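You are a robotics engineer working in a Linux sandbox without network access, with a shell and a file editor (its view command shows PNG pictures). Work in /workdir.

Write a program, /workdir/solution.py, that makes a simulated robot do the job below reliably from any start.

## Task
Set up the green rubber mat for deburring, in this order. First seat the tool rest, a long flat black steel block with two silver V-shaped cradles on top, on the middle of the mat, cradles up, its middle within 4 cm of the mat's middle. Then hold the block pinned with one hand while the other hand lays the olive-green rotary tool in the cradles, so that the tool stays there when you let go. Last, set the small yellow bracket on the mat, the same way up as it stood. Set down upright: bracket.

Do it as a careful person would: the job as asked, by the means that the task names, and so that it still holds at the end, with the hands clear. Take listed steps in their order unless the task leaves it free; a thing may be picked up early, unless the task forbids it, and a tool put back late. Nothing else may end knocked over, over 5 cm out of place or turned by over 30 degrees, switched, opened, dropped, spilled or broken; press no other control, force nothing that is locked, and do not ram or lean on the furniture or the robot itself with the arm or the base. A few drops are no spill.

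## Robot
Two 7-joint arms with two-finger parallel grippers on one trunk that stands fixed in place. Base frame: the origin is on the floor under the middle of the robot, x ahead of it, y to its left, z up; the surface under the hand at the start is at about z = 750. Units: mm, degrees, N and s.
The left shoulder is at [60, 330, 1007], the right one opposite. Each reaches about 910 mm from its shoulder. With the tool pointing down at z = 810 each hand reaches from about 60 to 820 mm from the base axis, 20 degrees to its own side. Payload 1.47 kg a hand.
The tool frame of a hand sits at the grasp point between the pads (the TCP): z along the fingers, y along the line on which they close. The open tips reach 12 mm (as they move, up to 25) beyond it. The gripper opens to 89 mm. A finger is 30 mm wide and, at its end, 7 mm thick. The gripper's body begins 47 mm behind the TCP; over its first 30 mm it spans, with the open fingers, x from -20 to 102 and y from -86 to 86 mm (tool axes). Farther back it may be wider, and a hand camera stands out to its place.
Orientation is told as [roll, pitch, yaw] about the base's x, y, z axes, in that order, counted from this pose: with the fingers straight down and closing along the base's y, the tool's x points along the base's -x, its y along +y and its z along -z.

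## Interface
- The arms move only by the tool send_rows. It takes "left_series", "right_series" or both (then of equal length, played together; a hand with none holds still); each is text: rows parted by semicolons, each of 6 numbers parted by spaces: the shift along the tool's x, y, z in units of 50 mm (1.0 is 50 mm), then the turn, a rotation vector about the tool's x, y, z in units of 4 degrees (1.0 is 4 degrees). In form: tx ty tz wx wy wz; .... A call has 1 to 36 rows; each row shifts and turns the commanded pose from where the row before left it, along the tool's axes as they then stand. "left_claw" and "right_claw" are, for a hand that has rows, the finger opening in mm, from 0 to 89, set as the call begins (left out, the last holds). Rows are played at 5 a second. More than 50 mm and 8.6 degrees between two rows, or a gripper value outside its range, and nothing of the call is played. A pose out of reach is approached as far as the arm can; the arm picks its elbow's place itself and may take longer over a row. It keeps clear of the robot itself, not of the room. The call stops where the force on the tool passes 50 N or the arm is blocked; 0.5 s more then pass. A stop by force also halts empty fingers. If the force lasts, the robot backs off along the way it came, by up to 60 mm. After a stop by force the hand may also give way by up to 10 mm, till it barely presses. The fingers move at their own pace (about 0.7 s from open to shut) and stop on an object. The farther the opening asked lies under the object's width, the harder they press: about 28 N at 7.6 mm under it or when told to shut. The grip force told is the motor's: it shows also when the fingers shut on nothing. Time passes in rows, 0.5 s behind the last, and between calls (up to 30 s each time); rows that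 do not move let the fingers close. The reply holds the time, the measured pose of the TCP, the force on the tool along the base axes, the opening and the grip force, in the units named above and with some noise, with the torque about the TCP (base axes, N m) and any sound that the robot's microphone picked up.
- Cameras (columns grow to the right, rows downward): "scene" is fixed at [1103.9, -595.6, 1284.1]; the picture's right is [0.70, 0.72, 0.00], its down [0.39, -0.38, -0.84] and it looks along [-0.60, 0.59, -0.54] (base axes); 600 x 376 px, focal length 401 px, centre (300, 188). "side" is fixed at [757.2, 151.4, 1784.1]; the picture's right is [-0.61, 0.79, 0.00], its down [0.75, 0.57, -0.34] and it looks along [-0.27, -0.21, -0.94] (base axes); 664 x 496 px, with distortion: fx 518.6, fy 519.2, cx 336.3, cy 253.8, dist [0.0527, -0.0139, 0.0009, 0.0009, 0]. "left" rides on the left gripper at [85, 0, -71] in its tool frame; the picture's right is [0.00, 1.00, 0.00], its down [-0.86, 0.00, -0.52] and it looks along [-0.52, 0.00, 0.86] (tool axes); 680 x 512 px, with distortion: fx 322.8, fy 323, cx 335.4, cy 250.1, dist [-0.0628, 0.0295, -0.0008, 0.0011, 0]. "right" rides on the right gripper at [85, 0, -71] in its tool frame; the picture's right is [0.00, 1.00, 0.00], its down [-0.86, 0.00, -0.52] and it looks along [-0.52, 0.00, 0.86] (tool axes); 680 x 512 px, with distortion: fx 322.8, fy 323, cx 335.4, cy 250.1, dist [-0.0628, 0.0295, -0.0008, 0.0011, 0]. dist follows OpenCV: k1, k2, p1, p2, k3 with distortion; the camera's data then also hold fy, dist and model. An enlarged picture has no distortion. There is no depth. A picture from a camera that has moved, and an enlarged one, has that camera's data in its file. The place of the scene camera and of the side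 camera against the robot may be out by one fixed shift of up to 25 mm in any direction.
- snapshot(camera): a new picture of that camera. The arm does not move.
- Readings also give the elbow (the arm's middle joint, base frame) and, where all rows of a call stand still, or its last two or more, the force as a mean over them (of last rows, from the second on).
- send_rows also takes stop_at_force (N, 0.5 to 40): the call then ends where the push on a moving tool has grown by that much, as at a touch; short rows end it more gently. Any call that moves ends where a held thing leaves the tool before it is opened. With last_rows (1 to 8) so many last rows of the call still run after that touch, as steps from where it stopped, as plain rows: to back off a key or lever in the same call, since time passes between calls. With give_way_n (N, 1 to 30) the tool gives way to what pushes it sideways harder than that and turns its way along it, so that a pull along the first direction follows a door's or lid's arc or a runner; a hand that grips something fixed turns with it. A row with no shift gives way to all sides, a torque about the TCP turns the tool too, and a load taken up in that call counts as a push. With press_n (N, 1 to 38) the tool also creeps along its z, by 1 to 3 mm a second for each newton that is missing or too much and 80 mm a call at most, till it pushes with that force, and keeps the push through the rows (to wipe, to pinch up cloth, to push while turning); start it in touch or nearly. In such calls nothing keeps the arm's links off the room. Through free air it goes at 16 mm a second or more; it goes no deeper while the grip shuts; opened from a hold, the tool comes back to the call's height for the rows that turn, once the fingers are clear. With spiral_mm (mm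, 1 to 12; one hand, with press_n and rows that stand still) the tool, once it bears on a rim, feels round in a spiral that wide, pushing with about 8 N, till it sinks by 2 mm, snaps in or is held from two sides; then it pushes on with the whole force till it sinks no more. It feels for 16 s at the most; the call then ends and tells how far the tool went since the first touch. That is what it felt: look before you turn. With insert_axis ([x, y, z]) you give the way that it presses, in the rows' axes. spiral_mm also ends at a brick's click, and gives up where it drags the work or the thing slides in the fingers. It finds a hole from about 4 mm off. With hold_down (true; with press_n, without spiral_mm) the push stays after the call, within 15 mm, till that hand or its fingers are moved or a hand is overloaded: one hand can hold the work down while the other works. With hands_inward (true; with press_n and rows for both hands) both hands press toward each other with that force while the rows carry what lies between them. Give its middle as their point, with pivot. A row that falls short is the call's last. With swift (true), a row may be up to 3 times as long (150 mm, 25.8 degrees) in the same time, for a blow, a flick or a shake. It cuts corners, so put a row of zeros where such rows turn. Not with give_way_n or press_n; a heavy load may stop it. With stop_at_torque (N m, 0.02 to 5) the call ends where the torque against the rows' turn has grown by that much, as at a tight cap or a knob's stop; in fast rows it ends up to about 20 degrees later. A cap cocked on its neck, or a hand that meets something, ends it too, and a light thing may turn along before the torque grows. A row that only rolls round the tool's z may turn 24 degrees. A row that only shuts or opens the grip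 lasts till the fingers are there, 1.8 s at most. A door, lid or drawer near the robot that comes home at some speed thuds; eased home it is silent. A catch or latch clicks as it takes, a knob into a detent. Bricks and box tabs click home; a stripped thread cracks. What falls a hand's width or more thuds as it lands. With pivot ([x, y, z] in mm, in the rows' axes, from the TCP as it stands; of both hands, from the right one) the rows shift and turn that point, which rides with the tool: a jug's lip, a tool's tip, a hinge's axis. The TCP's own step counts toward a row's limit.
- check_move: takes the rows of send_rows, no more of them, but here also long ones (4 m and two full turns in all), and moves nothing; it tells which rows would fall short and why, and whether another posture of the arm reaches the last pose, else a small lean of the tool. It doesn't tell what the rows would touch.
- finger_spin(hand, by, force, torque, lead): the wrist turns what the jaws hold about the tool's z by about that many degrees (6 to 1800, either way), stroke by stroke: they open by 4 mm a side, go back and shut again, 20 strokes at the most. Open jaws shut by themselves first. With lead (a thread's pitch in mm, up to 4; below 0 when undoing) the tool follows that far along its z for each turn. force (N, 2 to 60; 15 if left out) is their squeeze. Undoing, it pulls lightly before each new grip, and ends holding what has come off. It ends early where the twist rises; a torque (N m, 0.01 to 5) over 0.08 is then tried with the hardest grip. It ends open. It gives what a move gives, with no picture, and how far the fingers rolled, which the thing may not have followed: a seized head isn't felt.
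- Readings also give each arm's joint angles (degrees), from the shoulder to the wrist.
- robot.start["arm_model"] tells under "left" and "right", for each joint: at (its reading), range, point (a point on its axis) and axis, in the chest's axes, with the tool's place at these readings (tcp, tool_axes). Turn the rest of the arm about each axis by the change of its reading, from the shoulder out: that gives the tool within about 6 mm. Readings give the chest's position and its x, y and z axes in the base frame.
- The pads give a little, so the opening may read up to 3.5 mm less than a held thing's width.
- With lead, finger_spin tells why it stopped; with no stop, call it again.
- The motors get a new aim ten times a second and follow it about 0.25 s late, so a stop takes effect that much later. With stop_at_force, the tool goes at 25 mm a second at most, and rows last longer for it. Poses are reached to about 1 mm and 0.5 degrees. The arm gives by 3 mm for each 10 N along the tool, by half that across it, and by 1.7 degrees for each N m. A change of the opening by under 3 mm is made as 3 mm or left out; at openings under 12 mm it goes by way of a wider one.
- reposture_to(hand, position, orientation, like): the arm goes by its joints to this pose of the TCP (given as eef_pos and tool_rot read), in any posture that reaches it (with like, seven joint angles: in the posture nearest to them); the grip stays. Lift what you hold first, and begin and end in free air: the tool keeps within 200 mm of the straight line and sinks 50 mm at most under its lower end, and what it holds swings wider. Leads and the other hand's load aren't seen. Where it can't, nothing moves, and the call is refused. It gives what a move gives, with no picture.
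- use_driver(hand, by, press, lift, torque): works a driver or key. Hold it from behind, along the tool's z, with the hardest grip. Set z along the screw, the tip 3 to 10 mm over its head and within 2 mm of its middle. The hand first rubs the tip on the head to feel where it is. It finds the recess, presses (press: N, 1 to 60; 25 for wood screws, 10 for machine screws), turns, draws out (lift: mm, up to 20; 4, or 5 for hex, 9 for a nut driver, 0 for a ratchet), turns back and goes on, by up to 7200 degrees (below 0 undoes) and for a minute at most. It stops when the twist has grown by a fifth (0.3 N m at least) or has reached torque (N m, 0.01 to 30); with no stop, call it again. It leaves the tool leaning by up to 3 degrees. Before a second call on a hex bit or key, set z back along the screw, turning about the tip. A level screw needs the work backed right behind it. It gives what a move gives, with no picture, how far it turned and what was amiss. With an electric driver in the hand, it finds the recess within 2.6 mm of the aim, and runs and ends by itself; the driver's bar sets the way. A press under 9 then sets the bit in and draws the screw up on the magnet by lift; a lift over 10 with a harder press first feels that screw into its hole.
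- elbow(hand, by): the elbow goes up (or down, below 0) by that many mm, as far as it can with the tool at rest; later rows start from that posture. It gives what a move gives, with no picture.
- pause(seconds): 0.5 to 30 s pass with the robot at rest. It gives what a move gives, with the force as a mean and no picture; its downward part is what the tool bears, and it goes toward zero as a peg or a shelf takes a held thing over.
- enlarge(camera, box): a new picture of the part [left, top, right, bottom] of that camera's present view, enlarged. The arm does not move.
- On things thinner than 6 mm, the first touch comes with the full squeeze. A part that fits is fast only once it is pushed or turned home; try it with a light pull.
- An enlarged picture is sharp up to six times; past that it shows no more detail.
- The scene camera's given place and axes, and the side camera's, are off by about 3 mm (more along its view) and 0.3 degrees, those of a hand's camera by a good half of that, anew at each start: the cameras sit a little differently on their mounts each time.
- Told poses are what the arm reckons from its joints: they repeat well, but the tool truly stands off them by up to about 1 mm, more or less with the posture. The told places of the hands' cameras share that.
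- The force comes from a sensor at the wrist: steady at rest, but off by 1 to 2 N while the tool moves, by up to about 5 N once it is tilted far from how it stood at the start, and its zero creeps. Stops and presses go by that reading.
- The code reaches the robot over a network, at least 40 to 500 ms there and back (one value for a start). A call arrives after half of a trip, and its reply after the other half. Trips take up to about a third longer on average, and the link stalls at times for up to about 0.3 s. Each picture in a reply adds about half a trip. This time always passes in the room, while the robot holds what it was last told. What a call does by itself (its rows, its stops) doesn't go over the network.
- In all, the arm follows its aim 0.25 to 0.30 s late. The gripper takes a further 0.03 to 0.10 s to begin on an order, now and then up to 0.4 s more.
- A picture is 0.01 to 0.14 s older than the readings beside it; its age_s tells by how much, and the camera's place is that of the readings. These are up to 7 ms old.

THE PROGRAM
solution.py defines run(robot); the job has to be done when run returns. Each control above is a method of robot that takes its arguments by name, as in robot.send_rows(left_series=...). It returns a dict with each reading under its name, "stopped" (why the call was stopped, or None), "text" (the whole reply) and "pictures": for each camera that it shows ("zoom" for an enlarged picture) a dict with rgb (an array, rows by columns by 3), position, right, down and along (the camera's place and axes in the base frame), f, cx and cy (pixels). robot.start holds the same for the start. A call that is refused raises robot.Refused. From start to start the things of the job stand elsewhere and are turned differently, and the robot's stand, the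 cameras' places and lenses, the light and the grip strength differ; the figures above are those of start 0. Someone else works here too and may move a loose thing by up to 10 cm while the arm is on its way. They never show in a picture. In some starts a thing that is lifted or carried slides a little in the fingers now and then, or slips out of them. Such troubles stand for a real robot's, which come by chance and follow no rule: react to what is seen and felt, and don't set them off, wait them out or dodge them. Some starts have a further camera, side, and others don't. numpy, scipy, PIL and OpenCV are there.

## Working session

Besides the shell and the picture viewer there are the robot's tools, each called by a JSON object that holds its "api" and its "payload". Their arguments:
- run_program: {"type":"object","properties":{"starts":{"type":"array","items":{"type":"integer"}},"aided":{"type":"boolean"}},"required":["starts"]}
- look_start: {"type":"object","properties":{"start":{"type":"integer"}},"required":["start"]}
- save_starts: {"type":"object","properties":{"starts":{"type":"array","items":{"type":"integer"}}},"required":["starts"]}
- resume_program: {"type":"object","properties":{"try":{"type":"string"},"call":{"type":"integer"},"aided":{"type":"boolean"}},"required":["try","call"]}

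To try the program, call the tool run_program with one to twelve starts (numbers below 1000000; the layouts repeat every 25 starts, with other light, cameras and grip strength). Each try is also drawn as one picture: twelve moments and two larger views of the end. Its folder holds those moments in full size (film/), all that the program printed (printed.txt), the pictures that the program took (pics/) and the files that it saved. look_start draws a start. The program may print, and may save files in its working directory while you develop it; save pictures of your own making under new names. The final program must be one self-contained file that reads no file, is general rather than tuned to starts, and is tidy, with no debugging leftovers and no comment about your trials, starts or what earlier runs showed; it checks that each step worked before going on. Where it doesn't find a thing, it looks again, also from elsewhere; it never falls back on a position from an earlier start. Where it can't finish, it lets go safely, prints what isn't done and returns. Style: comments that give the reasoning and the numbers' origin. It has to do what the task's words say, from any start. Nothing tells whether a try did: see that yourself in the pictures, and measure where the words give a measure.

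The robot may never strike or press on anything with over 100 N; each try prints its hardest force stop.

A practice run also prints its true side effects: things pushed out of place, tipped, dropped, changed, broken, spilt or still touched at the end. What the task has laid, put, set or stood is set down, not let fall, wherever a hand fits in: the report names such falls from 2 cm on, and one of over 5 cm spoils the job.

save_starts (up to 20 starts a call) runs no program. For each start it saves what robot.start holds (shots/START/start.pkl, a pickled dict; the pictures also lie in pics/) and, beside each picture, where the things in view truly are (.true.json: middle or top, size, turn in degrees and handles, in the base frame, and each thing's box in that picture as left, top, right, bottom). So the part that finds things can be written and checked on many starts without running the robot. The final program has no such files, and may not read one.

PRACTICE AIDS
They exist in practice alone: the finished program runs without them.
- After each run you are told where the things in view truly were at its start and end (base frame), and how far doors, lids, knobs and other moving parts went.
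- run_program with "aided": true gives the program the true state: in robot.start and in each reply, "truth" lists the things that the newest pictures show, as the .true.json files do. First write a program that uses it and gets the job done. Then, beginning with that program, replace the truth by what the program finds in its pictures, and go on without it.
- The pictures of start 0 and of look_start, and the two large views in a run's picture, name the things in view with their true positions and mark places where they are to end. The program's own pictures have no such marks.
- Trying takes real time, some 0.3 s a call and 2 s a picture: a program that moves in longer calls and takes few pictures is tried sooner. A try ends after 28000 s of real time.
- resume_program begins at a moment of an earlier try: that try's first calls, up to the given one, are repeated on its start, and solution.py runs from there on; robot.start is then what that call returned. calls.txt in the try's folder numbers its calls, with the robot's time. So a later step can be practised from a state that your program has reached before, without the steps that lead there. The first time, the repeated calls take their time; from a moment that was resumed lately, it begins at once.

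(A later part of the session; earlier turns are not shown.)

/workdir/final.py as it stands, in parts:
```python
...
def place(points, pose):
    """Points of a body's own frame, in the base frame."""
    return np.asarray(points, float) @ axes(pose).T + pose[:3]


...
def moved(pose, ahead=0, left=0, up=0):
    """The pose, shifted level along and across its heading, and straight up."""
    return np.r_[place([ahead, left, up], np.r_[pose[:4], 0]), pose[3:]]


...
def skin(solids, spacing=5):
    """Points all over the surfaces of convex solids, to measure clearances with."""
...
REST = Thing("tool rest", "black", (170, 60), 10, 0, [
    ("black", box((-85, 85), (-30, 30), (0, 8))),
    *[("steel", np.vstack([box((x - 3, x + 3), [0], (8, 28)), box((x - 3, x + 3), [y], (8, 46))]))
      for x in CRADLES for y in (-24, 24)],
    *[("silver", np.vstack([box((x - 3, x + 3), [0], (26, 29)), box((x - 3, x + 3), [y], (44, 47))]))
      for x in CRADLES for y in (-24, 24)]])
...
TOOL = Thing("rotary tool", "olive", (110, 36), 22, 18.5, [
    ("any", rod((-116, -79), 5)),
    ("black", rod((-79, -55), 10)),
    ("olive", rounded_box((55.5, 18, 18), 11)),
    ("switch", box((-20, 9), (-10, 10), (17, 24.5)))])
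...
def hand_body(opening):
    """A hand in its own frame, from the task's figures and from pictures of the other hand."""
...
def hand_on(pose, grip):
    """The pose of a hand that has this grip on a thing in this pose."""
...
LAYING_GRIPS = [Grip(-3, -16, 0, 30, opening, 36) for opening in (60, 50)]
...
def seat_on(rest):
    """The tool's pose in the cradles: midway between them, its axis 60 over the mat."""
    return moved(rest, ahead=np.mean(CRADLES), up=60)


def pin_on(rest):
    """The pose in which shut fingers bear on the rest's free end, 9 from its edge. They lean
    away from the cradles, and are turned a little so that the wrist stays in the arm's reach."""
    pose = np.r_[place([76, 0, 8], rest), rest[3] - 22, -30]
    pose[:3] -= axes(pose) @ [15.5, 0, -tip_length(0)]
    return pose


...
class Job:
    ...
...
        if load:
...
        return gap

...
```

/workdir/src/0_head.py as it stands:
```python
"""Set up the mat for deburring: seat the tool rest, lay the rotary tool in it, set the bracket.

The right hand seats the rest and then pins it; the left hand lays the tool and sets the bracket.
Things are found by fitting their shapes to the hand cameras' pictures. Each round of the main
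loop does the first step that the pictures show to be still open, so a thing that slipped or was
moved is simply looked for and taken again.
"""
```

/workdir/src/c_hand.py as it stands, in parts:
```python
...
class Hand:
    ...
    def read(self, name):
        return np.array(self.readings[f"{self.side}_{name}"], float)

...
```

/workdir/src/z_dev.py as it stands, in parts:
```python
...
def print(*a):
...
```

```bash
            views.append(self.view(hand.side))
            self.study(views[-1], *wanted)
        for hand, thing in ((self.right, REST), (self.left, TOOL), (self.left, BRACKET)):
            if thing not in self.at:
                self.find(hand, thing)
        for view, thing in product(views, (REST, TOOL, BRACKET)):
            view.hide(thing, self.at[thing], 9)     # wide enough for their shadows and for errors
        self.map = BenchMap(views, self.at[MAT])

    # ---------------------------------------------------------------- planning

    def obstacles(self, hand, but=None, clutter=True):
        """Points on the other hand and its forearm, on the things, and on the bench's clutter."""
        other = self.right if hand is self.left else self.left
        forearm = np.linspace(place([0, 0, 247], other.pose), other.read("elbow"), 12)
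        points = [place(hand_body(other.opening).skin[::3], other.pose),
                  *(forearm + corner for corner in box(*[(-32, 32)] * 3))]
        points += [place(thing.skin, pose) for thing, pose in self.at.items() if thing not in (MAT, but)]
        return np.vstack(points + ([self.map.clutter] if clutter and self.map else []))

    @staticmethod
    def room(pose, opening, points, load=None):
        """The gap between the points and a hand in this pose, with its load (thing, grip)."""
        points = points[(abs(local(points, pose) - [0, 0, 125]) < [170, 140, 215]).all(axis=1)]
        gap = hand_body(opening).gap(pose, points)
        if load:
            gap = min(gap, load[0].gap(held_by(pose, load[1]), points))
        return gap

    def route(self, hand, goal, opening, load=None):
        """The cheapest path to the goal, or None. It may be direct, bend once, or go high.
        The cost is its length, plus a toll wherever it passes nearer than 25 to something."""
        start, goal = hand.pose, hand.unwound(goal)
        points = self.obstacles(hand, load and load[0])
        high = max(start[2], goal[2]) + (65 if load else 40)
        bends = [(start[0], goal[1]), (goal[0], start[1])]
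        bends += [(start[:2] + goal[:2]) / 2 + shift for shift in product((-120, -60, 0, 60, 120), repeat=2)]
        options = []
        for a, b, surcharge in ((start, goal, 0), (np.r_[start[:2], high, start[3:]], np.r_[goal[:2], high, goal[3:]],
                                                   800 if load else 100)):
            options.append((surcharge + apart(a, b), [a, b]))
            for bend, share in product(bends, (0, 0.5, 1)):
                if not load or bend[0] >= min(a[0], b[0]):      # a load stays over the bench
                    via = np.r_[bend, (a + share * (b - a))[2:]]
                    options.append((surcharge + 30 + apart(a, via) + apart(via, b), [a, via, b]))
        best, lowest = None, np.inf
        for cost, path in sorted(options, key=lambda option: option[0]):
            for pose in steps(path, 15, 7):
                if cost >= lowest:
                    break
                gap = self.room(pose, opening, points, load)
                cost += 0.2 * max(25 - gap, 0) ** 2 if gap > 2 and hand.spare_reach(pose) > 0 else np.inf
            if cost < lowest:
                best, lowest = path, cost
        if best:
            return best[1:] if best[0] is start else best + [goal]
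        return None

    def choose(self, hand, thing, grips, goals):
        """The best grip that has room and reach, and the first goal that goes with it; or None.
        Clutter is only roughly known, so it is left to the sense of touch if it blocks all."""
        def rank(grip):
            turning = abs(hand.unwound(hand_on(self.at[thing], grip))[3] - hand.pose[3])
            return self.failures[grip], grips.index(grip._replace(turn=0)), turning

        for clutter, needed in ((True, 10), (True, 7), (False, 7), (False, 3)):
            points = self.obstacles(hand, thing, clutter)
            for grip in sorted(grips, key=rank):
                pick = hand_on(self.at[thing], grip)
                if needed < 7 and grips is LAYING_GRIPS or not hand.reaches(pick):
                    continue
                if min(self.room(moved(pick, up=up), grip.opening, points) for up in (0, HOVER)) < needed:
                    continue
                for goal in goals:
                    put = hand_on(goal, grip)
                    if hand.reaches(put) and self.room(put, grip.width + 20, points, (thing, grip)) > 15:
                        return grip, goal
        return None

    def rest_reach(self, rest):
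        """The least reach that either arm has to spare for the work on a rest in this pose."""
        return min(self.right.spare_reach(pin_on(rest)),
                   self.left.spare_reach(hand_on(seat_on(rest), LAYING_GRIPS[0])))

    def rest_goal(self):
        """The mat's middle, or up to 25 nearer where the arms need that. The rest lies almost
        across the bench with its free end to the right, so each arm comes from its own side."""
        goals = [np.r_[self.at[MAT][:2] + shift, MAT_Z, heading, 0]
                 for shift in ((0, 0), (-8, 0), (-14, 0), (-20, 0), (-23, -9)) for heading in (-68, -60)]
        return max(goals, key=lambda goal: min(12, self.rest_reach(goal) - 5,
                                               self.right.spare_reach(hand_on(goal, REST_GRIPS[0]))))

    def places(self, thing, spots, headings):
        """Poses for the thing on these spots, the nearest first."""
        spots = sorted(spots, key=lambda spot: apart(spot, self.at[thing]))
        return [self.lying(thing, np.r_[spot, BENCH_Z, heading, 0]) for spot in spots for heading in headings]

    # ---------------------------------------------------------------- handling

    def travel(self, hand, goal, opening):
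        path = self.route(hand, goal, max(opening, hand.opening))
        if path is None:
            raise Setback(f"the {hand.side} hand has no free way")
        hand.go(*path, opening=opening)

    def park(self, hand):
        """Wait high up by the mat's front corner, out of the other arm's way."""
        side = 330 if hand is self.left else -200
        self.travel(hand, np.r_[self.at[MAT][:2] + (-280, side), BENCH_Z + 280, hand.pose[3], 0], hand.opening)

    def approach(self, hand, thing, grips, goals):
        """Hover over the grip, looking again till the thing is seen to lie right below."""
        for looks in range(6):
            choice = self.choose(hand, thing, grips, goals)
            if choice is None:
                raise Setback(f"there is no room to take the {thing.name}")
            hover = moved(hand_on(self.at[thing], choice[0]), up=HOVER)
            if looks and np.linalg.norm(hand.unwound(hover) - hand.pose) < 10:
                return choice
            self.failures[choice[0]] += 1       # stays counted if the arm can't get there
            self.travel(hand, hover, choice[0].opening)
            self.failures[choice[0]] -= 1
            self.find(hand, thing)
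        raise Setback(f"the {thing.name} does not stay in one place")

    def take(self, hand, thing, grip):
        """Go down from the hover, grip and lift."""
        pick = hand_on(self.at[thing], grip)
        hand.go(moved(pick, up=HOVER), opening=grip.opening)
        self.unsure.add(thing)
        self.failures[grip] += 1                # stays counted if the fingers don't get hold
        if thing is REST:
            # Its plate is thin, so feel for the bench; then allow for the tips' arc as they close.
            arc = tip_length(grip.width) - tip_length(grip.opening) + grip.tip_height
            touched = hand.feel_down(pick[2] - arc, 5)
            if not touched or hand.pose[2] + arc > pick[2] + 4:
                raise Setback("the fingers did not find the bench beside the tool rest")
            hand.go(moved(hand.pose, up=arc))
        elif hand.feel_down(pick[2], 0) and hand.pose[2] > pick[2] + 6:
            raise Setback(f"something is in the way beside the {thing.name}")
        hand.holding = True
        hand.set_opening(0)
        hand.check_hold(grip)
        self.failures[grip] -= 1
        hand.go(moved(hand.pose, up=LIFT), step=10)
        hand.check_hold(grip)

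    def bring(self, hand, thing, grips, goals):
        """Take the thing and carry it to just over one of the goals. Gives the grip and the goal."""
        grip, goal = self.approach(hand, thing, grips, goals)
        self.take(hand, thing, grip)
        path = self.route(hand, moved(hand_on(goal, grip), up=LIFT), grip.width, (thing, grip))
        if path is None:
            raise Setback(f"there is no free way for the {thing.name}")
        hand.go(*path, step=25)
        hand.check_hold(grip)
        return grip, goal

    def shift(self, hand, thing, grips, goals):
        """Take the thing, set it down at one of the goals and see how it stands there."""
        grip, goal = self.bring(hand, thing, grips, goals)
        hand.feel_down(hand_on(goal, grip)[2], 7)
        hand.release()
        self.at[thing] = goal
        self.find(hand, thing)

    def let_go(self, hand):
        """After a setback: set down what is still in the fingers, and rise from the bench."""
        if hand.holding:
            hand.pause(1)                       # fingers that lost their hold are still closing
            if hand.opening > 1:
                hand.feel_down(BENCH_Z + 20, 5)
                hand.release()
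            hand.holding = False
        if hand.pose[2] < BENCH_Z + 80 and not (self.pinned and hand is self.right):
            hand.go(moved(hand.pose, up=HOVER), step=25)

    # ---------------------------------------------------------------- the three steps

    def rest_is_seated(self):
        """The task allows 40 from the mat's middle; 8 of that are left for errors of sight."""
        rest = self.at[REST]
        workable = abs(wrap(rest[3] + 65)) < 15 and self.rest_reach(rest) > 4
        return apart(rest, self.at[MAT]) < 32 and (workable or self.tool_is_laid())

    def tool_is_laid(self):
        """The body is 110 long and the cradles span 91, so it may lie 9 off along them."""
        seat, tool = seat_on(self.at[REST]), self.at[TOOL]
        return (abs(np.r_[local(tool[:3], seat), wrap(tool[3] - seat[3]), tool[4]]) < [9, 6, 10, 5, 8]).all()

    def bracket_is_set(self):
        return self.bracket_was_last and self.on_mat(self.at[BRACKET], 28)

    def seat_rest(self):
        self.unpin()
        if REST.gap(self.at[REST], place(TOOL.skin, self.at[TOOL])) < 5:
            self.shift_tool()
        self.park(self.left)
        self.shift(self.right, REST, REST_GRIPS, [self.rest_goal()])

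    def pin(self):
        """Press the rest down with the right hand, then measure it with the left hand's camera,
        which will also see the tool: that camera's errors then cancel when the two are matched."""
        pose = pin_on(self.at[REST])
        self.travel(self.right, moved(pose, ahead=35, up=70), 0)
        self.right.go(moved(pose, up=12), step=25)
        self.unsure.add(REST)
        if not self.right.feel_down(pose[2], 5) or abs(self.right.pose[2] - pose[2]) > 4:
            raise Setback("the pinning fingers missed the tool rest's plate")
        self.pinned = True
        self.press()
        self.overview()
        rest = self.at[REST]
        self.travel(self.left, viewing(moved(rest, ahead=-18, up=28), rest[3], 30, 200), 89)
        if not self.look(self.left, REST) or apart(pin_on(self.at[REST]), self.right.pose) > 9:
            self.unpin()
            raise Setback("the tool rest is not where it was pinned")

    def press(self):
        down = (axes(self.right.pose) @ TOOL_AXES).T @ [0, 0, -1]
        self.right.send(np.zeros((5, 6)), press_n=PIN_FORCE, hold_down=True, insert_axis=down.tolist())
        if self.right.read("wrist_force")[2] < PIN_FORCE / 2:
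            self.unpin()
            raise Setback("the tool rest does not bear the pinning hand")

    def unpin(self):
        """Draw the fingers off along their own line, which leads away from the tool."""
        if self.pinned:
            self.pinned = False
            self.right.go(moved(self.right.pose, ahead=40, up=70), step=20)
        self.park(self.right)

    def overview(self):
        """Look over the whole mat, in case it or anything on it has been moved."""
        self.travel(self.left, np.r_[self.at[MAT][:2] + (-190, 130), BENCH_Z + 260, -35, 30], 89)
        self.look(self.left, MAT)

    def shift_tool(self):
        """Put the tool down on the mat's front left quarter, turned so that it is easy to take."""
        spots = [self.at[MAT][:2] + shift for shift in product((-130, -90), (110, 150))]
        self.shift(self.left, TOOL, SHIFTING_GRIPS, self.places(TOOL, spots, (-40, -90, 20)))

    def tool_in_hand(self, grip):
        """The held tool's pose as the camera sees it, since it may slide or tip in the fingers."""
        expected = held_by(self.left.pose, grip)
        view = self.view("left")
        pose, _ = view.fit(TOOL, expected, [0, 1, 2, 4])
        slide = np.r_[local(pose[:3], expected), pose[4]]
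        if view.rate(TOOL, pose)["olive"] < 0.1 or (abs(slide) > [14, 7, 12, 11]).any():
            raise Setback("the rotary tool has slid too far in the fingers")
        return pose

    def lay_tool(self):
        left, seat = self.left, seat_on(self.at[REST])
        beside = sorted((self.lying(TOOL, moved(seat, left=side)) for side in (-85, 85)),
                        key=lambda pose: apart(pose, self.at[TOOL]))
        if not self.choose(left, TOOL, LAYING_GRIPS, beside):
            if BRACKET.gap(self.at[BRACKET], place(TOOL.skin, self.at[TOOL])) < 60:
                spots = [spot for spot in self.map.spots(self.map.bench, 40) if apart(spot, self.at[TOOL]) > 130]
                self.shift(left, BRACKET, BRACKET_GRIPS, self.places(BRACKET, spots, [self.at[BRACKET][3]]))
            else:
                self.unpin()
                self.shift_tool()
            return
        if not self.pinned:
            self.pin()
            return
        grip, _ = self.bring(left, TOOL, LAYING_GRIPS, beside)
        # Cross the cradles' tips, 6 over the seated tool's underside, with 15 to spare.
        tool = self.tool_in_hand(grip)
        over = left.pose + np.r_[seat[:3] - tool[:3], 0, 0]
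        over[2] += 21 + 55 * abs(np.sin(np.radians(tool[4])))
        left.go(np.r_[left.pose[:2], over[2:]], over, step=25)
        left.check_hold(grip)
        tool = self.tool_in_hand(grip)
        if apart(tool, seat) > 1.5:
            left.go(left.pose + np.r_[seat[:2] - tool[:2], 0, 0, 0])
        if self.right.read("wrist_force")[2] < PIN_FORCE / 2:
            self.press()
        left.feel_down(left.pose[2] + seat[2] - tool[2] + 4, 12)
        left.release()
        self.at[TOOL] = seat
        self.find(left, TOOL)
        if self.tool_is_laid():
            self.unpin()
            self.find(left, TOOL)

    def set_bracket(self):
        self.unpin()
        spots = [spot for spot in self.map.spots(self.map.mat, 45) if self.on_mat(np.r_[spot, MAT_Z], 50)]
        self.shift(self.left, BRACKET, BRACKET_GRIPS, self.places(BRACKET, spots, [self.at[BRACKET][3]]))
        self.bracket_was_last = True

    def open_steps(self):
        """The steps that are not done, as far as the pictures have shown, in the task's order."""
        steps_left = [("seat the tool rest", self.seat_rest, (REST,), self.rest_is_seated),
                      ("lay the rotary tool", self.lay_tool, (REST, TOOL), self.tool_is_laid),
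                      ("set the bracket", self.set_bracket, (BRACKET,), self.bracket_is_set)]
        return [(name, step) for name, step, things, is_done in steps_left
                if self.map is None or self.unsure.intersection(things) or not is_done()]

    def advance(self):
        """Do the next thing that is needed. True once a last look has found all done."""
        if self.map is None:
            self.survey()
        for thing in (TOOL, BRACKET, REST):
            if thing in self.unsure:
                self.find(self.right if thing is REST and not self.pinned else self.left, thing)
        if self.open_steps():
            self.bracket_was_last = False
            self.open_steps()[0][1]()
            return False
        self.unpin()
        self.overview()
        return not self.open_steps()


def run(robot):
    job = Job(robot)
    for _ in range(40):     # an untroubled job takes five rounds; the others are for setbacks
        try:
            for hand in (job.left, job.right):
                job.let_go(hand)
            if job.advance():
                print("Done: the rest is seated, the tool lies in its cradles and the bracket stands on the mat.")
                return
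        except (Setback, robot.Refused) as setback:
            print(f"Setback: {setback}")
    for ending in (lambda: job.let_go(job.left), job.unpin, lambda: job.let_go(job.right)):
        try:
            ending()
        except (Setback, robot.Refused) as setback:
            print(f"Setback: {setback}")
    print("Not done:", ", ".join(name for name, _ in job.open_steps()))
E
python3 - <<'E'
s=open('/workdir/src/c_hand.py').read()
s=s.replace('''def steps(path''','''def held_by(hand, grip):
    """The pose of a thing that a hand in this pose has in this grip."""
    pose = np.r_[0, 0, 0, hand[3] - grip.turn, (hand[4] - grip.lean) * np.cos(np.radians(grip.turn))]
    pose[:3] = hand[:3] - hand_on(pose, grip)[:3]
    return pose


def steps(path''')
open('/workdir/src/c_hand.py','w').write(s)
s=open('/workdir/src/a_geom.py').read()
s=s.replace('import namedtuple','import Counter, namedtuple')
open('/workdir/src/a_geom.py','w').write(s)
E
cat > src/z_dev.py <<'E'


# ---- development harness (not part of the final program)
import builtins, pickle, time, traceback
np.set_printoptions(suppress=True, precision=1, linewidth=170)
_LOG = open('log.txt', 'w'); _PICS = []; _S = {}
def log(*a): builtins.print(*a, file=_LOG, flush=True)
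def print(*a):
    t = ' '.join(map(str, a)); log('PRINT', t); builtins.print(t[:90])
def _tp(thing):
    n = {'mat': 'green craft mat', 'tool rest': 'iron rest', 'rotary tool': 'rotary tool', 'bracket': 'rough bracket'}[thing.name]
    t = [t for t in _S.get('truth') or [] if t['name'] == n and 'centre' in t]
    if not t: return None
    t = t[0]; c = t['centre']
    if thing is MAT: return np.array([c[0], c[1], 750, t['yaw'] + (90 if t['size'][0] > 400 else 0), 0.])
    if thing is REST: return np.array([c[0], c[1], c[2] - 24, t['yaw'] + 90, t['tilt']])
    if thing is TOOL: return moved(np.array([*c, t['yaw'] + 90, t['tilt']]), 11)
    return np.array([c[0], c[1], c[2] - 21, t['yaw'], t['tilt']])
class _Proxy:
    def __init__(s, r): s._r = r; s.start = r.start; s.Refused = r.Refused; s.n = 0; _S['truth'] = r.start.get('truth')
    def __getattr__(s, name):
        def call(**k):
            o = getattr(s._r, name)(**k); s.n += 1
            if name == 'snapshot':
                _S['truth'] = o.get('truth'); p = dict(o['pictures'][k['camera']]); p['truth'] = o.get('truth'); p['cam'] = k['camera']; p['call'] = s.n
                p['hands'] = {h: (o[h + '_eef_pos'], o[h + '_tool_rot'], o[h + '_grip_width']) for h in ('left', 'right')}
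                p['at'] = {t.name: q.copy() for t, q in _S['job'].at.items()}
                p['rgb'] = cv2.imencode('.png', p['rgb'])[1]; _PICS.append(p); log('  #%d pic%d %s t=%.1f' % (s.n, len(_PICS) - 1, k['camera'], o['t']))
            elif name == 'send_rows':
                h = 'left' if 'left_series' in k else 'right'; g = lambda n: np.array(o[h + '_' + n])
                log('  #%d %s t=%.1f rows%d' % (s.n, h[0].upper(), o['t'], k[h + '_series'].count(';') + 1), g('eef_pos'), g('tool_rot'), 'F', g('wrist_force'), 'w', g('grip_width'), g('gripper_force'),
                    'E', g('elbow').round().astype(int).tolist(), 'J', g('joint angles').round().astype(int).tolist(), (o['stopped'] or '')[:70], o['text'].split('chest axes')[1].split(']]')[1].strip()[:200].replace('\n', ' ') if 'chest axes' in o['text'] else '')
            return o
        return call
def _wrap(name):
    f = getattr(Job, name)
    def g(self, *a, **k):
        _S['job'] = self; t0 = time.process_time()
        if name in ('seat_rest', 'lay_tool', 'set_bracket', 'pin', 'shift_tool', 'overview', 'survey'): log(name.upper())
        if name == 'take': log(' TAKE', a[1].name, tuple(a[2]))
        r = f(self, *a, **k); dt = time.process_time() - t0
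        if name in ('recognise', 'tool_in_hand'):
            th = a[1] if name == 'recognise' else TOOL; tp = _tp(th)
            e = '' if r is None or tp is None else ('err', np.r_[local(r[:3], np.r_[tp[:4], 0]), wrap(r[3] - tp[3])], 'truetilt', tp[4])
            ra = {k: round(float(v), 2) for k, v in a[0].rate(th, r if r is not None else tp).items() if k != 'any'} if name == 'recognise' and (r is not None or tp is not None) else ''
            if name == 'tool_in_hand': x = held_by(self.left.pose, a[0]); ra = ('slide', np.r_[local(r[:3], x), r[4]])
            log('   SEE', th.name, r, *e, ra, '%.1fs' % dt); _PICS and _PICS[-1].setdefault('fits', []).append((th.name, r))
        if name == 'route' and (r is None or len(r) > 1 or dt > 1): log('   ROUTE', r, '%.1fs' % dt)
        if name == 'choose' and (r is None or dt > 1): log('   CHOOSE', r, '%.1fs' % dt)
        return r
    setattr(Job, name, g)
for _n in ('seat_rest', 'lay_tool', 'set_bracket', 'pin', 'shift_tool', 'overview', 'survey', 'take', 'recognise', 'tool_in_hand', 'route', 'choose'): _wrap(_n)
_run = run
def run(robot):
    try: _run(_Proxy(robot))
    except Exception: log(traceback.format_exc()); raise
    finally:
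        m = _S['job'].map
        pickle.dump(dict(pics=_PICS, map=m and vars(m), bench=_S['job'].bench_colours), open('pics.pkl', 'wb'))
E
cat > mk.sh <<'E'
#!/bin/sh
cd /workdir; cat src/0_head.py src/a_geom.py src/b_vision.py src/c_hand.py src/d_job.py > final.py
cat final.py "$@" > solution.py; python3 -m py_compile solution.py
E
sh mk.sh src/z_dev.py; wc -l final.py; python3 -c "
import time;t=time.time();import final;print(time.time()-t,[len(f) for f in final.TOOL.faces]);t=time.time();final.hand_body(50);print(time.time()-t)"
```

```text
988 final.py
1.6471436023712158 [14, 14, 262, 6]
0.03230571746826172
```

{"api": "run_program", "payload": {"starts": [100,102], "aided": true}}

```text
start 100: the program crashed; ended at 2 s after 2 calls; force stops 0; side effects: none; picture: runs/009_start100/film.png
truly, at the start (base frame, mm): iron rest middle [445.0, -176.0, 774.0], turned 5.0 degrees; green craft mat middle [695.0, -28.0, 751.0], turned -90.0 degrees; rotary tool middle [458.0, 90.0, 769.0], turned -90.0 degrees; iron rest top [445.0, -176.0, 778.0], turned 5.0 degrees; rough bracket middle [667.0, 280.0, 771.0], turned 9.0 degrees; rotary tool power switch middle [464.0, 90.0, 793.0], turned to -7.0 degrees (shut -7.0, open 7.0); grinding stone middle [364.0, 90.0, 767.0], turned to 0.0 degrees (shut 0.0, open 360.0); computer mouse middle [515.0, -378.0, 765.0], turned -96.0 degrees; filament tube middle [706.0, -444.0, 1097.0]
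truly, at the end (base frame, mm): iron rest middle [445.0, -176.0, 774.0], turned 5.0 degrees; green craft mat middle [695.0, -28.0, 751.0], turned -90.0 degrees; rotary tool middle [458.0, 90.0, 769.0], turned -90.0 degrees; iron rest top [445.0, -176.0, 778.0], turned 5.0 degrees; rough bracket middle [667.0, 280.0, 771.0], turned 9.0 degrees; rotary tool power switch middle [464.0, 90.0, 793.0], turned to -7.0 degrees (shut -7.0, open 7.0); grinding stone middle [364.0, 90.0, 767.0], turned to 0.0 degrees (shut 0.0, open 360.0); computer mouse middle [515.0, -378.0, 765.0], turned -96.0 degrees; filament tube middle [706.0, -444.0, 1097.0]
truly, parts that move: rotary tool power switch turns from -7 (shut) to 7 (open) degrees: -7 at the start, -7 to -7 on the way, -7 at the end; grinding stone turns from 0 (shut) to 360 (open) degrees: 0 at the start, 0 to 0 on the way, 0 at the end
Traceback (most recent call last):
  File "solution.py", line 1043, in run
    try: _run(_Proxy(robot))
         ~~~~^^^^^^^^^^^^^^^
  File "solution.py", line 978, in run
    if job.advance():
       ~~~~~~~~~~~^^
  File "solution.py", line 959, in advance
    self.survey()
    ~~~~~~~~~~~^^
  File "solution.py", line 1029, in g
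    r = f(self, *a, **k); dt = time.process_time() - t0
  File "solution.py", line 655, in survey
    views.append(self.view(hand.side))
                 ~~~~~~~~~^^^^^^^^^^^
  File "solution.py", line 559, in view
    reply = self.robot.snapshot(camera=camera)
  File "solution.py", line 1014, in call
    p['hands'] = {h: (o[h + '_eef_pos'], o[h + '_tool_rot'], o[h + '_grip_width']) for h in ('left', 'right')}
                      ~^^^^^^^^^^^^^^^^
KeyError: 'left_eef_pos'

start 102: the program crashed; ended at 1 s after 2 calls; force stops 0; side effects: none; picture: runs/009_start102/film.png
truly, at the start (base frame, mm): iron rest middle [472.0, -92.0, 774.0], turned -5.0 degrees; green craft mat middle [695.0, -78.0, 751.0], turned -90.0 degrees; rotary tool middle [458.0, 40.0, 769.0], turned -90.0 degrees; iron rest top [472.0, -92.0, 778.0], turned -5.0 degrees; rough bracket middle [465.0, 93.0, 771.0], turned 19.0 degrees; rotary tool power switch middle [464.0, 40.0, 793.0], turned to -7.0 degrees (shut -7.0, open 7.0); usb stick middle [750.0, 480.0, 803.0], turned -90.0 degrees; grinding stone middle [364.0, 40.0, 767.0], turned to 0.0 degrees (shut 0.0, open 360.0); laptop lid middle [540.0, 520.0, 774.0], turned to -0.0 degrees (shut 0.0, open 115.0); laptop middle [540.0, 520.0, 758.0], turned -90.0 degrees; usb hub middle [750.0, 480.0, 765.0], turned -90.0 degrees; usb cable middle [894.0, 274.0, 753.0]; computer mouse middle [515.0, -428.0, 765.0], turned -96.0 degrees; filament tube middle [706.0, -494.0, 1097.0]
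truly, at the end (base frame, mm): iron rest middle [472.0, -92.0, 774.0], turned -5.0 degrees; green craft mat middle [695.0, -78.0, 751.0], turned -90.0 degrees; rotary tool middle [458.0, 40.0, 769.0], turned -90.0 degrees; iron rest top [472.0, -92.0, 778.0], turned -5.0 degrees; rough bracket middle [465.0, 93.0, 771.0], turned 19.0 degrees; rotary tool power switch middle [464.0, 40.0, 793.0], turned to -7.0 degrees (shut -7.0, open 7.0); computer mouse middle [515.0, -428.0, 765.0], turned -96.0 degrees; usb stick middle [750.0, 480.0, 803.0], turned -90.0 degrees; grinding stone middle [364.0, 40.0, 767.0], turned to 0.0 degrees (shut 0.0, open 360.0); laptop lid middle [540.0, 520.0, 774.0], turned to -0.0 degrees (shut 0.0, open 115.0); laptop middle [540.0, 520.0, 758.0], turned -90.0 degrees; usb hub middle [750.0, 480.0, 765.0], turned -90.0 degrees; filament tube middle [706.0, -494.0, 1097.0]; usb cable middle [894.0, 274.0, 753.0]
truly, parts that move: rotary tool power switch turns from -7 (shut) to 7 (open) degrees: -7 at the start, -7 to -7 on the way, -7 at the end; grinding stone turns from 0 (shut) to 360 (open) degrees: 0 at the start, 0 to 0 on the way, 0 at the end; laptop lid turns from 0 (shut) to 115 (open) degrees: -0 at the start, -0 to -0 on the way, -0 at the end
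Traceback (most recent call last):
  File "solution.py", line 1043, in run
    try: _run(_Proxy(robot))
         ~~~~^^^^^^^^^^^^^^^
  File "solution.py", line 978, in run
    if job.advance():
       ~~~~~~~~~~~^^
  File "solution.py", line 959, in advance
    self.survey()
    ~~~~~~~~~~~^^
  File "solution.py", line 1029, in g
    r = f(self, *a, **k); dt = time.process_time() - t0
  File "solution.py", line 655, in survey
    views.append(self.view(hand.side))
                 ~~~~~~~~~^^^^^^^^^^^
  File "solution.py", line 559, in view
    reply = self.robot.snapshot(camera=camera)
  File "solution.py", line 1014, in call
    p['hands'] = {h: (o[h + '_eef_pos'], o[h + '_tool_rot'], o[h + '_grip_width']) for h in ('left', 'right')}
                      ~^^^^^^^^^^^^^^^^
KeyError: 'left_eef_pos'
```

```bash
cd /workdir; python3 - <<'E'
s=open('src/z_dev.py').read()
s=s.replace("p['hands'] = {h: (o[h + '_eef_pos'], o[h + '_tool_rot'], o[h + '_grip_width']) for h in ('left', 'right')}","R_ = _S['job'].readings; p['keys'] = list(o); p['hands'] = {h: (R_[h + '_eef_pos'], R_[h + '_tool_rot'], R_[h + '_grip_width']) for h in ('left', 'right')}").replace("k['camera'], o['t']))","k['camera'], o.get('t', -1)))")
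s=s.replace("except Exception: log(traceback.format_exc()); raise","except Exception: log(traceback.format_exc()); builtins.print('EXCEPTION', traceback.format_exc()[-300:])")
open('src/z_dev.py','w').write(s)
E
sh mk.sh src/z_dev.py
```

```text
(no output)
```

{"api": "run_program", "payload": {"starts": [102], "aided": true}}

```text
start 102: the program ran to its end; ended at 629 s after 483 calls; force stops 0; side effects: none; picture: runs/010_start102/film.png
truly, at the start (base frame, mm): iron rest middle [472.0, -92.0, 774.0], turned -5.0 degrees; green craft mat middle [695.0, -78.0, 751.0], turned -90.0 degrees; rotary tool middle [458.0, 40.0, 769.0], turned -90.0 degrees; iron rest top [472.0, -92.0, 778.0], turned -5.0 degrees; rough bracket middle [465.0, 93.0, 771.0], turned 19.0 degrees; rotary tool power switch middle [464.0, 40.0, 793.0], turned to -7.0 degrees (shut -7.0, open 7.0); usb stick middle [750.0, 480.0, 803.0], turned -90.0 degrees; grinding stone middle [364.0, 40.0, 767.0], turned to 0.0 degrees (shut 0.0, open 360.0); laptop lid middle [540.0, 520.0, 774.0], turned to -0.0 degrees (shut 0.0, open 115.0); laptop middle [540.0, 520.0, 758.0], turned -90.0 degrees; usb hub middle [750.0, 480.0, 765.0], turned -90.0 degrees; usb cable middle [894.0, 274.0, 753.0]; computer mouse middle [515.0, -428.0, 765.0], turned -96.0 degrees; filament tube middle [706.0, -494.0, 1097.0]
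truly, at the end (base frame, mm): iron rest middle [697.0, -78.0, 776.0], turned -158.0 degrees; green craft mat middle [696.0, -78.0, 751.0], turned -90.0 degrees; rotary tool middle [564.0, 44.0, 770.0], turned 180.0 degrees; iron rest top [697.0, -78.0, 780.0], turned -158.0 degrees; rough bracket middle [458.0, 179.0, 771.0], turned 18.0 degrees; rotary tool power switch middle [564.0, 37.0, 793.0], turned to -7.0 degrees (shut -7.0, open 7.0); grinding stone middle [565.0, 138.0, 770.0], turned to 0.7 degrees (shut 0.0, open 360.0); computer mouse middle [515.0, -428.0, 765.0], turned -96.0 degrees; filament tube middle [706.0, -494.0, 1097.0]; usb cable middle [894.0, 274.0, 753.0]
truly, parts that move: rotary tool power switch turns from -7 (shut) to 7 (open) degrees: -7 at the start, -7 to -7 on the way, -7 at the end; grinding stone turns from 0 (shut) to 360 (open) degrees: 0 at the start, 0 to 0.7 on the way, 0.7 at the end; laptop lid turns from 0 (shut) to 115 (open) degrees: -0 at the start, -0 to -0 on the way, -0 at the end; green organiser box left clip turns from 0 (shut) to 80 (open) degrees: 0 at the start, 0 to 0 on the way, 0 at the end; green organiser box right clip turns from 0 (shut) to 80 (open) degrees: 0 at the start, 0 to 0 on the way, 0 at the end; blue spring clamp jaw turns from 0 (shut) to 38 (open) degrees: -0 at the start, -0 to -0 on the way, -0 at the end; green organiser box lid turns from 0 (shut) to 110 (open) degrees: -0 at the start, -0 to -0 on the way, -0 at the end
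Not done: lay the rotary tool, set the bracket
```

```bash
cd /workdir; grep -v "^  #" runs/010_start102/log.txt | head -70 | cut -c1-230; grep -E "^  #.* [LR] " runs/010_start102/log.txt | head -32 | cut -c1-220
```

```text
SURVEY
   SEE mat [693.7 -77.1 750.   -0.4   0. ] err [-1.3  0.9  0.  -0.4] truetilt 0.0 {'in sight': 0.56, 'teal': 0.93, 'ring': 1.0} 0.2s
   SEE tool rest [473.4 -88.7 750.   85.7   0. ] err [ 3.4 -1.1  0.   0.7] truetilt 0.0 {'in sight': 1.0, 'black': 0.85, 'steel': 0.88, 'silver': 0.61, 'ring': 0.98} 1.2s
   SEE mat [696.8 -75.  750.   -0.1   0. ] err [ 1.8  3.   0.  -0.1] truetilt 0.0 {'in sight': 0.79, 'teal': 0.96, 'ring': 0.99} 0.2s
   SEE rotary tool [469.2  42.6 768.5  -0.5   0. ] err [ 0.2  2.6 -0.5 -0.5] truetilt 1.0 {'in sight': 1.0, 'black': 0.97, 'olive': 0.78, 'switch': 0.5, 'ring': 0.99} 0.9s
   SEE bracket [463.5  94.6 750.   21.4   0. ] err [-0.9  1.9  0.   2.4] truetilt 0.0 {'in sight': 1.0, 'yellow': 0.96, 'ring': 1.0} 0.7s
   SEE mat [694.8 -77.6 750.    0.    0. ] err [-0.2  0.4  0.   0. ] truetilt 0.0 {'in sight': 0.76, 'teal': 0.94, 'ring': 1.0} 0.2s
SEAT_REST
   SEE tool rest [474.9 -93.4 750.   85.    0. ] err [-1.1 -3.   0.  -0. ] truetilt 0.0 {'in sight': 1.0, 'black': 0.96, 'steel': 0.89, 'silver': 0.81, 'ring': 0.84} 1.2s
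 TAKE tool rest (0, 0.3, 0, 0, 80, 60)
   SEE tool rest [693.3 -78.3 752.  -67.8   0. ] err [-0.7 -2.6  0.   0.2] truetilt 0.0 {'in sight': 1.0, 'black': 0.89, 'steel': 0.69, 'silver': 0.51, 'ring': 0.94} 1.1s
LAY_TOOL
   CHOOSE None 0.0s
   SEE bracket [463.2 191.9 750.   12.7   0. ] err [-0.6  1.1  0.   0.7] truetilt 0.0 {'in sight': 1.0, 'yellow': 0.91, 'ring': 1.0} 0.7s
   SEE bracket [463.3 193.5 750.   12.1   0. ] err [-0.2  2.6  0.   0.1] truetilt 0.0 {'in sight': 1.0, 'yellow': 0.94, 'ring': 0.98} 0.9s
 TAKE bracket (-6, 2, 180, 0, 50, 30)
   SEE bracket [460.8 182.  750.   21.5   0. ] err [-0.4  2.3  0.  -0.5] truetilt 0.0 {'in sight': 1.0, 'yellow': 0.95, 'ring': 0.98} 0.8s
LAY_TOOL
   CHOOSE None 0.1s
SHIFT_TOOL
   SEE rotary tool [469.5  42.3 768.5   0.1   0. ] err [ 0.5  2.3 -0.5  0.1] truetilt 1.0 {'in sight': 1.0, 'black': 0.9, 'olive': 0.78, 'switch': 0.74, 'ring': 0.99} 0.6s
 TAKE rotary tool (-3, -16, 180, 15, 56, 36)
   SEE rotary tool [566.5  33.9 770.5 -90.6   0. ] err [ 0.1  1.5  0.5 -0.6] truetilt 0.0 {'in sight': 1.0, 'black': 0.85, 'olive': 0.82, 'switch': 0.69, 'ring': 0.96} 1.2s
LAY_TOOL
   CHOOSE None 0.1s
   SEE bracket [463.6 179.3 750.  381.    0. ] err [ 1.2 -1.3  0.  -1. ] truetilt 0.0 {'in sight': 1.0, 'yellow': 0.88, 'ring': 1.0} 0.7s
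 TAKE bracket (-6, 2, 0, 0, 50, 30)
   SEE bracket [460.2 177.4 750.  380.8   0. ] err [ 1.5 -2.3  0.  -0.2] truetilt 0.0 {'in sight': 1.0, 'yellow': 0.88, 'ring': 1.0} 0.8s
LAY_TOOL
   CHOOSE None 0.1s
SHIFT_TOOL
   SEE rotary tool [566.6  33.8 770.5 -90.3   0. ] err [ 0.2  1.6  0.5 -0.3] truetilt 0.0 {'in sight': 1.0, 'black': 0.86, 'olive': 0.85, 'switch': 0.68, 'ring': 0.97} 1.3s
 TAKE rotary tool (-3, -16, 180, 15, 56, 36)
   SEE rotary tool [566.9  32.7 770.5 269.2   0. ] err [ 0.3  1.9  0.5 -0.8] truetilt 0.0 {'in sight': 1.0, 'black': 0.85, 'olive': 0.85, 'switch': 0.7, 'ring': 0.97} 1.2s
LAY_TOOL
   CHOOSE None 0.1s
SHIFT_TOOL
   SEE rotary tool [567.3  32.8 770.5 269.4   0. ] err [ 0.2  2.3  0.5 -0.6] truetilt 0.0 {'in sight': 1.0, 'black': 0.85, 'olive': 0.84, 'switch': 0.7, 'ring': 0.97} 1.3s
 TAKE rotary tool (-3, -16, 180, 15, 56, 36)
   SEE rotary tool [566.6  31.8 770.5 -90.2   0. ] err [ 0.2  1.6  0.5 -0.2] truetilt 0.0 {'in sight': 1.0, 'black': 0.83, 'olive': 0.85, 'switch': 0.71, 'ring': 0.97} 1.2s
LAY_TOOL
   CHOOSE None 0.0s
   SEE bracket [460.1 177.5 750.  380.6   0. ] err [ 1.4 -2.2  0.  -0.4] truetilt 0.0 {'in sight': 1.0, 'yellow': 0.86, 'ring': 1.0} 0.8s
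 TAKE bracket (-6, 2, 0, 0, 50, 30)
   SEE bracket [460.3 177.4 750.  380.5   0. ] err [ 1.6 -2.3  0.  -0.5] truetilt 0.0 {'in sight': 1.0, 'yellow': 0.87, 'ring': 1.0} 0.7s
LAY_TOOL
   CHOOSE None 0.1s
   SEE bracket [459.6 177.4 750.  379.9   0. ] err [ 0.9 -2.1  0.  -1.1] truetilt 0.0 {'in sight': 1.0, 'yellow': 0.86, 'ring': 1.0} 0.9s
 TAKE bracket (-6, 2, 0, 0, 50, 30)
   SEE bracket [460.2 178.8 750.   20.    0. ] err [ 0.8 -1.5  0.  -1. ] truetilt 0.0 {'in sight': 1.0, 'yellow': 0.88, 'ring': 0.99} 0.7s
LAY_TOOL
   CHOOSE None 0.1s
   SEE bracket [460.1 178.6 750.   20.2   0. ] err [ 0.5 -1.7  0.  -0.8] truetilt 0.0 {'in sight': 1.0, 'yellow': 0.88, 'ring': 1.0} 0.7s
 TAKE bracket (-6, 2, 0, 0, 50, 30)
   SEE bracket [461.6 178.1 750.   19.    0. ] err [ 0.8 -2.4  0.  -1. ] truetilt 0.0 {'in sight': 1.0, 'yellow': 0.87, 'ring': 0.99} 0.8s
LAY_TOOL
   CHOOSE None 0.1s
   SEE bracket [462.1 178.2 750.   19.4   0. ] err [ 1.3 -2.4  0.  -0.6] truetilt 0.0 {'in sight': 1.0, 'yellow': 0.87, 'ring': 1.0} 0.7s
 TAKE bracket (-6, 2, 0, 0, 50, 30)
   SEE bracket [460.  177.2 750.   17.8   0. ] err [ 1.3 -2.3  0.  -0.2] truetilt 0.0 {'in sight': 1.0, 'yellow': 0.87, 'ring': 1.0} 0.7s
LAY_TOOL
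   CHOOSE None 0.1s
SHIFT_TOOL
   SEE rotary tool [566.7  31.5 770.5 269.5   0. ] err [ 0.5  1.7  0.5 -0.5] truetilt 0.0 {'in sight': 1.0, 'black': 0.82, 'olive': 0.84, 'switch': 0.68, 'ring': 0.96} 1.5s
 TAKE rotary tool (-3, -16, 180, 15, 56, 36)
   SEE rotary tool [567.6  33.  770.5 269.7   0. ] err [-0.   1.6  0.5 -0.3] truetilt 0.0 {'in sight': 1.0, 'black': 0.87, 'olive': 0.86, 'switch': 0.67, 'ring': 0.96} 1.5s
LAY_TOOL
   CHOOSE None 0.1s
SHIFT_TOOL
   SEE rotary tool [567.7  33.4 770.5 270.    0. ] err [-0.4  1.7  0.5  0. ] truetilt 0.0 {'in sight': 1.0, 'black': 0.85, 'olive': 0.85, 'switch': 0.7, 'ring': 0.97} 0.8s
  #1 R t=1.1 rows1 [ 424.  -247.2 1049.9] [ 0.   0.  -0.1] F [ 0.1 -0.1  0.4] w 88.8 0.0 E [68, -480, 1264] J [78, -36, -49, 122, -27, 84, -142]  
  #3 L t=4.2 rows5 [ 426.9  145.4 1048.8] [ 0.  -0.1  0.1] F [ 0.3  0.1 -0.5] w 88.8 0.1 E [22, 282, 1298] J [-18, -18, 39, 117, 11, 77, -163]  
  #5 R t=7.2 rows1 [ 414.9 -277.8 1030.5] [ 0.   0.  -0.1] F [ 0.  -0.1  0.2] w 88.8 0.1 E [51, -500, 1251] J [74, -41, -49, 128, -30, 83, -143]  
  #6 L t=8.4 rows3 [ 414.7  251.6 1030.1] [-0.1  0.  -0.1] F [-0.2 -0.2 -0.2] w 88.8 0.1 E [-10, 298, 1295] J [-11, -24, 20, 128, 8, 74, -175]  
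  #7 R t=11.6 rows13 [473.7 -88.4 828.7] [ -0.2  -0.3 -94.4] F [ 0.8  0.1 -0.2] w 80.0 0.1 E [125, -204, 1269] J [80, 21, -51, 124, 23, 45, -72]  
  #9 R t=13.7 rows1 [474.1 -93.3 829.5] [  0.1   0.4 -94.6] F [0.2 0.2 0.4] w 80.0 0.1 E [124, -209, 1271] J [80, 20, -51, 125, 23, 44, -72]  
  #10 R t=17.2 rows2 [475.  -93.4 767.5] [  0.2   0.4 -94.6] F [-1.   0.2  1.8] w 80.0 0.2 E [147, -178, 1248] J [72, 28, -42, 126, 32, 37, -78] stopped in row 2 (right hand): the force on the tool changed by as muc stop
  #11 R t=17.9 rows1 [474.2 -93.2 773. ] [ -0.2   0.3 -94.7] F [ 0.1  0.  -0.2] w 80.0 0.1 E [145, -180, 1250] J [72, 27, -43, 126, 31, 38, -78]  
  #12 R t=19.6 rows1 [474.1 -93.6 773.1] [ -0.3   0.1 -94.5] F [-3.2 -0.8  0.7] w 60.1 28.0 E [145, -180, 1250] J [72, 27, -43, 125, 31, 38, -78]  
  #13 R t=20.6 rows2 [473.8 -93.7 789.7] [  0.2   0.3 -95.1] F [-0.6  0.1 -5.4] w 60.1 27.8 E [138, -190, 1258] J [74, 25, -45, 126, 28, 39, -75]  
  #14 R t=25.4 rows21 [695.3 -77.1 787.6] [ -0.1  -0.1 112.4] F [ 0.4 -0.8 -5.2] w 60.1 27.9 E [278, -145, 1089] J [49, 68, -54, 61, 52, 73, 68]  
  #15 R t=26.9 rows1 [695.5 -76.9 775.5] [  0.2   0.  112.2] F [-0.3 -0.2 -4.5] w 60.1 27.5 E [280, -143, 1079] J [49, 70, -56, 60, 54, 73, 68] stopped in row 1 (right hand): the force on the tool changed by as muc stopp
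  #16 R t=27.9 rows1 [695.7 -76.8 775.8] [  0.1   0.  112.2] F [ 0.  -0.2  0. ] w 79.6 0.1 E [280, -143, 1079] J [49, 70, -56, 60, 54, 73, 68]  
  #17 R t=29.1 rows3 [695.7 -76.9 833.4] [  0.    0.1 112.2] F [-0.1  0.   0.1] w 79.6 0.2 E [276, -150, 1103] J [49, 65, -57, 59, 51, 78, 70]  
  #19 L t=33.1 rows6 [472.6  98.7 844.3] [ 0.  19.9 21.4] F [-0.3 -0.2  0.3] w 19.5 0.1 E [215, 314, 1261] J [-4, 22, 29, 112, 4, 62, -136]  
  #21 L t=36.0 rows3 [457.4 189.4 833.3] [-0.2  0.2 12.5] F [-0.1 -0.2  0. ] w 49.6 0.1 E [128, 315, 1296] J [-8, 4, 28, 137, -2, 39, -146]  
  #23 L t=37.9 rows1 [456.7 192.1 834.9] [ 0.1 -0.1 12.1] F [ 0.   0.2 -0.2] w 49.6 0.0 E [125, 315, 1297] J [-8, 3, 27, 138, -2, 39, -147]  
  #24 L t=41.5 rows2 [456.6 192.9 776.6] [ 0.1 -0.1 12.1] F [ 0.  -0.1  0.1] w 49.6 0.0 E [171, 321, 1283] J [-7, 12, 25, 139, -11, 30, -141]  
  #25 L t=42.5 rows1 [456.6 192.9 776.7] [ 0.1 -0.1 12.1] F [ 0.  -0.1  0.1] w 30.0 28.2 E [171, 321, 1283] J [-7, 12, 25, 139, -11, 30, -141]  
  #26 L t=43.5 rows2 [456.6 192.9 792.3] [ 0.1 -0.1 12.1] F [-0.1  0.2 -0.4] w 30.0 28.0 E [158, 320, 1288] J [-8, 10, 26, 139, -8, 32, -143]  
  #27 L t=44.5 rows2 [455.3 178.5 793. ] [-0.4 -0.1 21.8] F [ 0.1  0.2 -0.5] w 30.0 27.8 E [160, 316, 1287] J [-5, 10, 26, 139, -8, 32, -132]  
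  #28 L t=46.0 rows1 [455.1 177.8 776.7] [ 0.2 -0.1 21.7] F [-0.2  0.1  1.1] w 30.0 27.3 E [174, 317, 1282] J [-4, 13, 24, 138, -11, 30, -129] stopped in row 1 (left hand): the force on the tool changed by as much stoppe
  #29 L t=47.0 rows1 [455.1 177.7 776.6] [ 0.2 -0.1 21.7] F [-0.1 -0.1 -0.1] w 50.0 0.0 E [174, 317, 1282] J [-4, 13, 24, 138, -11, 30, -129]  
  #30 L t=48.2 rows3 [454.3 177.6 835. ] [ 0.1 -0.2 21.7] F [-0.3 -0.1  0. ] w 50.0 0.1 E [127, 313, 1296] J [-6, 4, 27, 137, -3, 40, -135]  
  #32 R t=52.4 rows9 [ 415.1 -277.3 1030.3] [  0.    0.  112.2] F [-0.2  0.5 -0.3] w 79.6 0.1 E [7, -159, 1245] J [120, 43, -130, 127, 32, 84, 46]  
  #33 L t=53.9 rows4 [469.6  41.8 837.7] [-0.3 15.1 -0.8] F [ 0.1 -0.4 -0.3] w 56.1 0.0 E [234, 291, 1246] J [4, 28, 32, 106, -7, 63, -143]  
  #35 L t=55.6 rows1 [471.   42.6 838.6] [ 0.2 15.1  0.4] F [-0.1 -0.5 -0.1] w 56.1 0.0 E [234, 291, 1245] J [4, 28, 32, 105, -7, 64, -142]  
  #36 L t=58.5 rows2 [471.6  42.4 779.2] [ 0.  15.1  0.2] F [-0.1  0.1 -0.2] w 56.1 0.0 E [258, 286, 1224] J [5, 34, 30, 107, -10, 56, -141]  
  #37 L t=59.5 rows1 [471.3  42.6 779.2] [-0.5 15.   0.1] F [-0.7 -0.3  0.8] w 35.9 28.1 E [258, 287, 1225] J [5, 34, 30, 108, -10, 56, -141]  
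  #38 L t=60.4 rows2 [471.1  42.8 795.1] [ 0.1 15.1  0.2] F [-0.4 -0.2 -2.7] w 35.9 27.6 E [252, 288, 1231] J [5, 32, 31, 107, -9, 58, -141]  
  #39 L t=68.3 rows36 [564.7  30.6 797.8] [  0.2  15.2 -89.8] F [-0.4 -0.1 -2.9] w 35.9 27.5 E [196, 126, 1176] J [64, 47, -39, 88, 17, 62, 114]  
  #40 L t=69.9 rows1 [564.1  31.9 780.8] [  0.2  15.1 -90. ] F [-0.1  0.2 -2.6] w 35.9 27.8 E [199, 123, 1170] J [64, 49, -38, 88, 17, 60, 114] stopped in row 1 (left hand): the force on the tool changed by as much stopp
```

```bash
cd /workdir; python3 -c "
from final import *
r=np.array([695,-78,752,-68,0.]);seat=seat_on(r);g=LAYING_GRIPS[0]
P=place(skin(hand_body(0).solids),pin_on(r))
for side in(-85,-95,-105,85,95,105):
  b=moved(seat,left=side);b[2]=770.5
  print(side,[round(Job.room(hand_on(b,g),o,place(REST.skin,r),(TOOL,g))) for o in(56,36)],round(Job.room(hand_on(b,g),56,P,(TOOL,g))))
"
```

```text
-85 [6, 10] 20
-95 [11, 15] 25
-105 [17, 23] 30
85 [6, 10] 41
95 [11, 15] 43
105 [17, 23] 45
```

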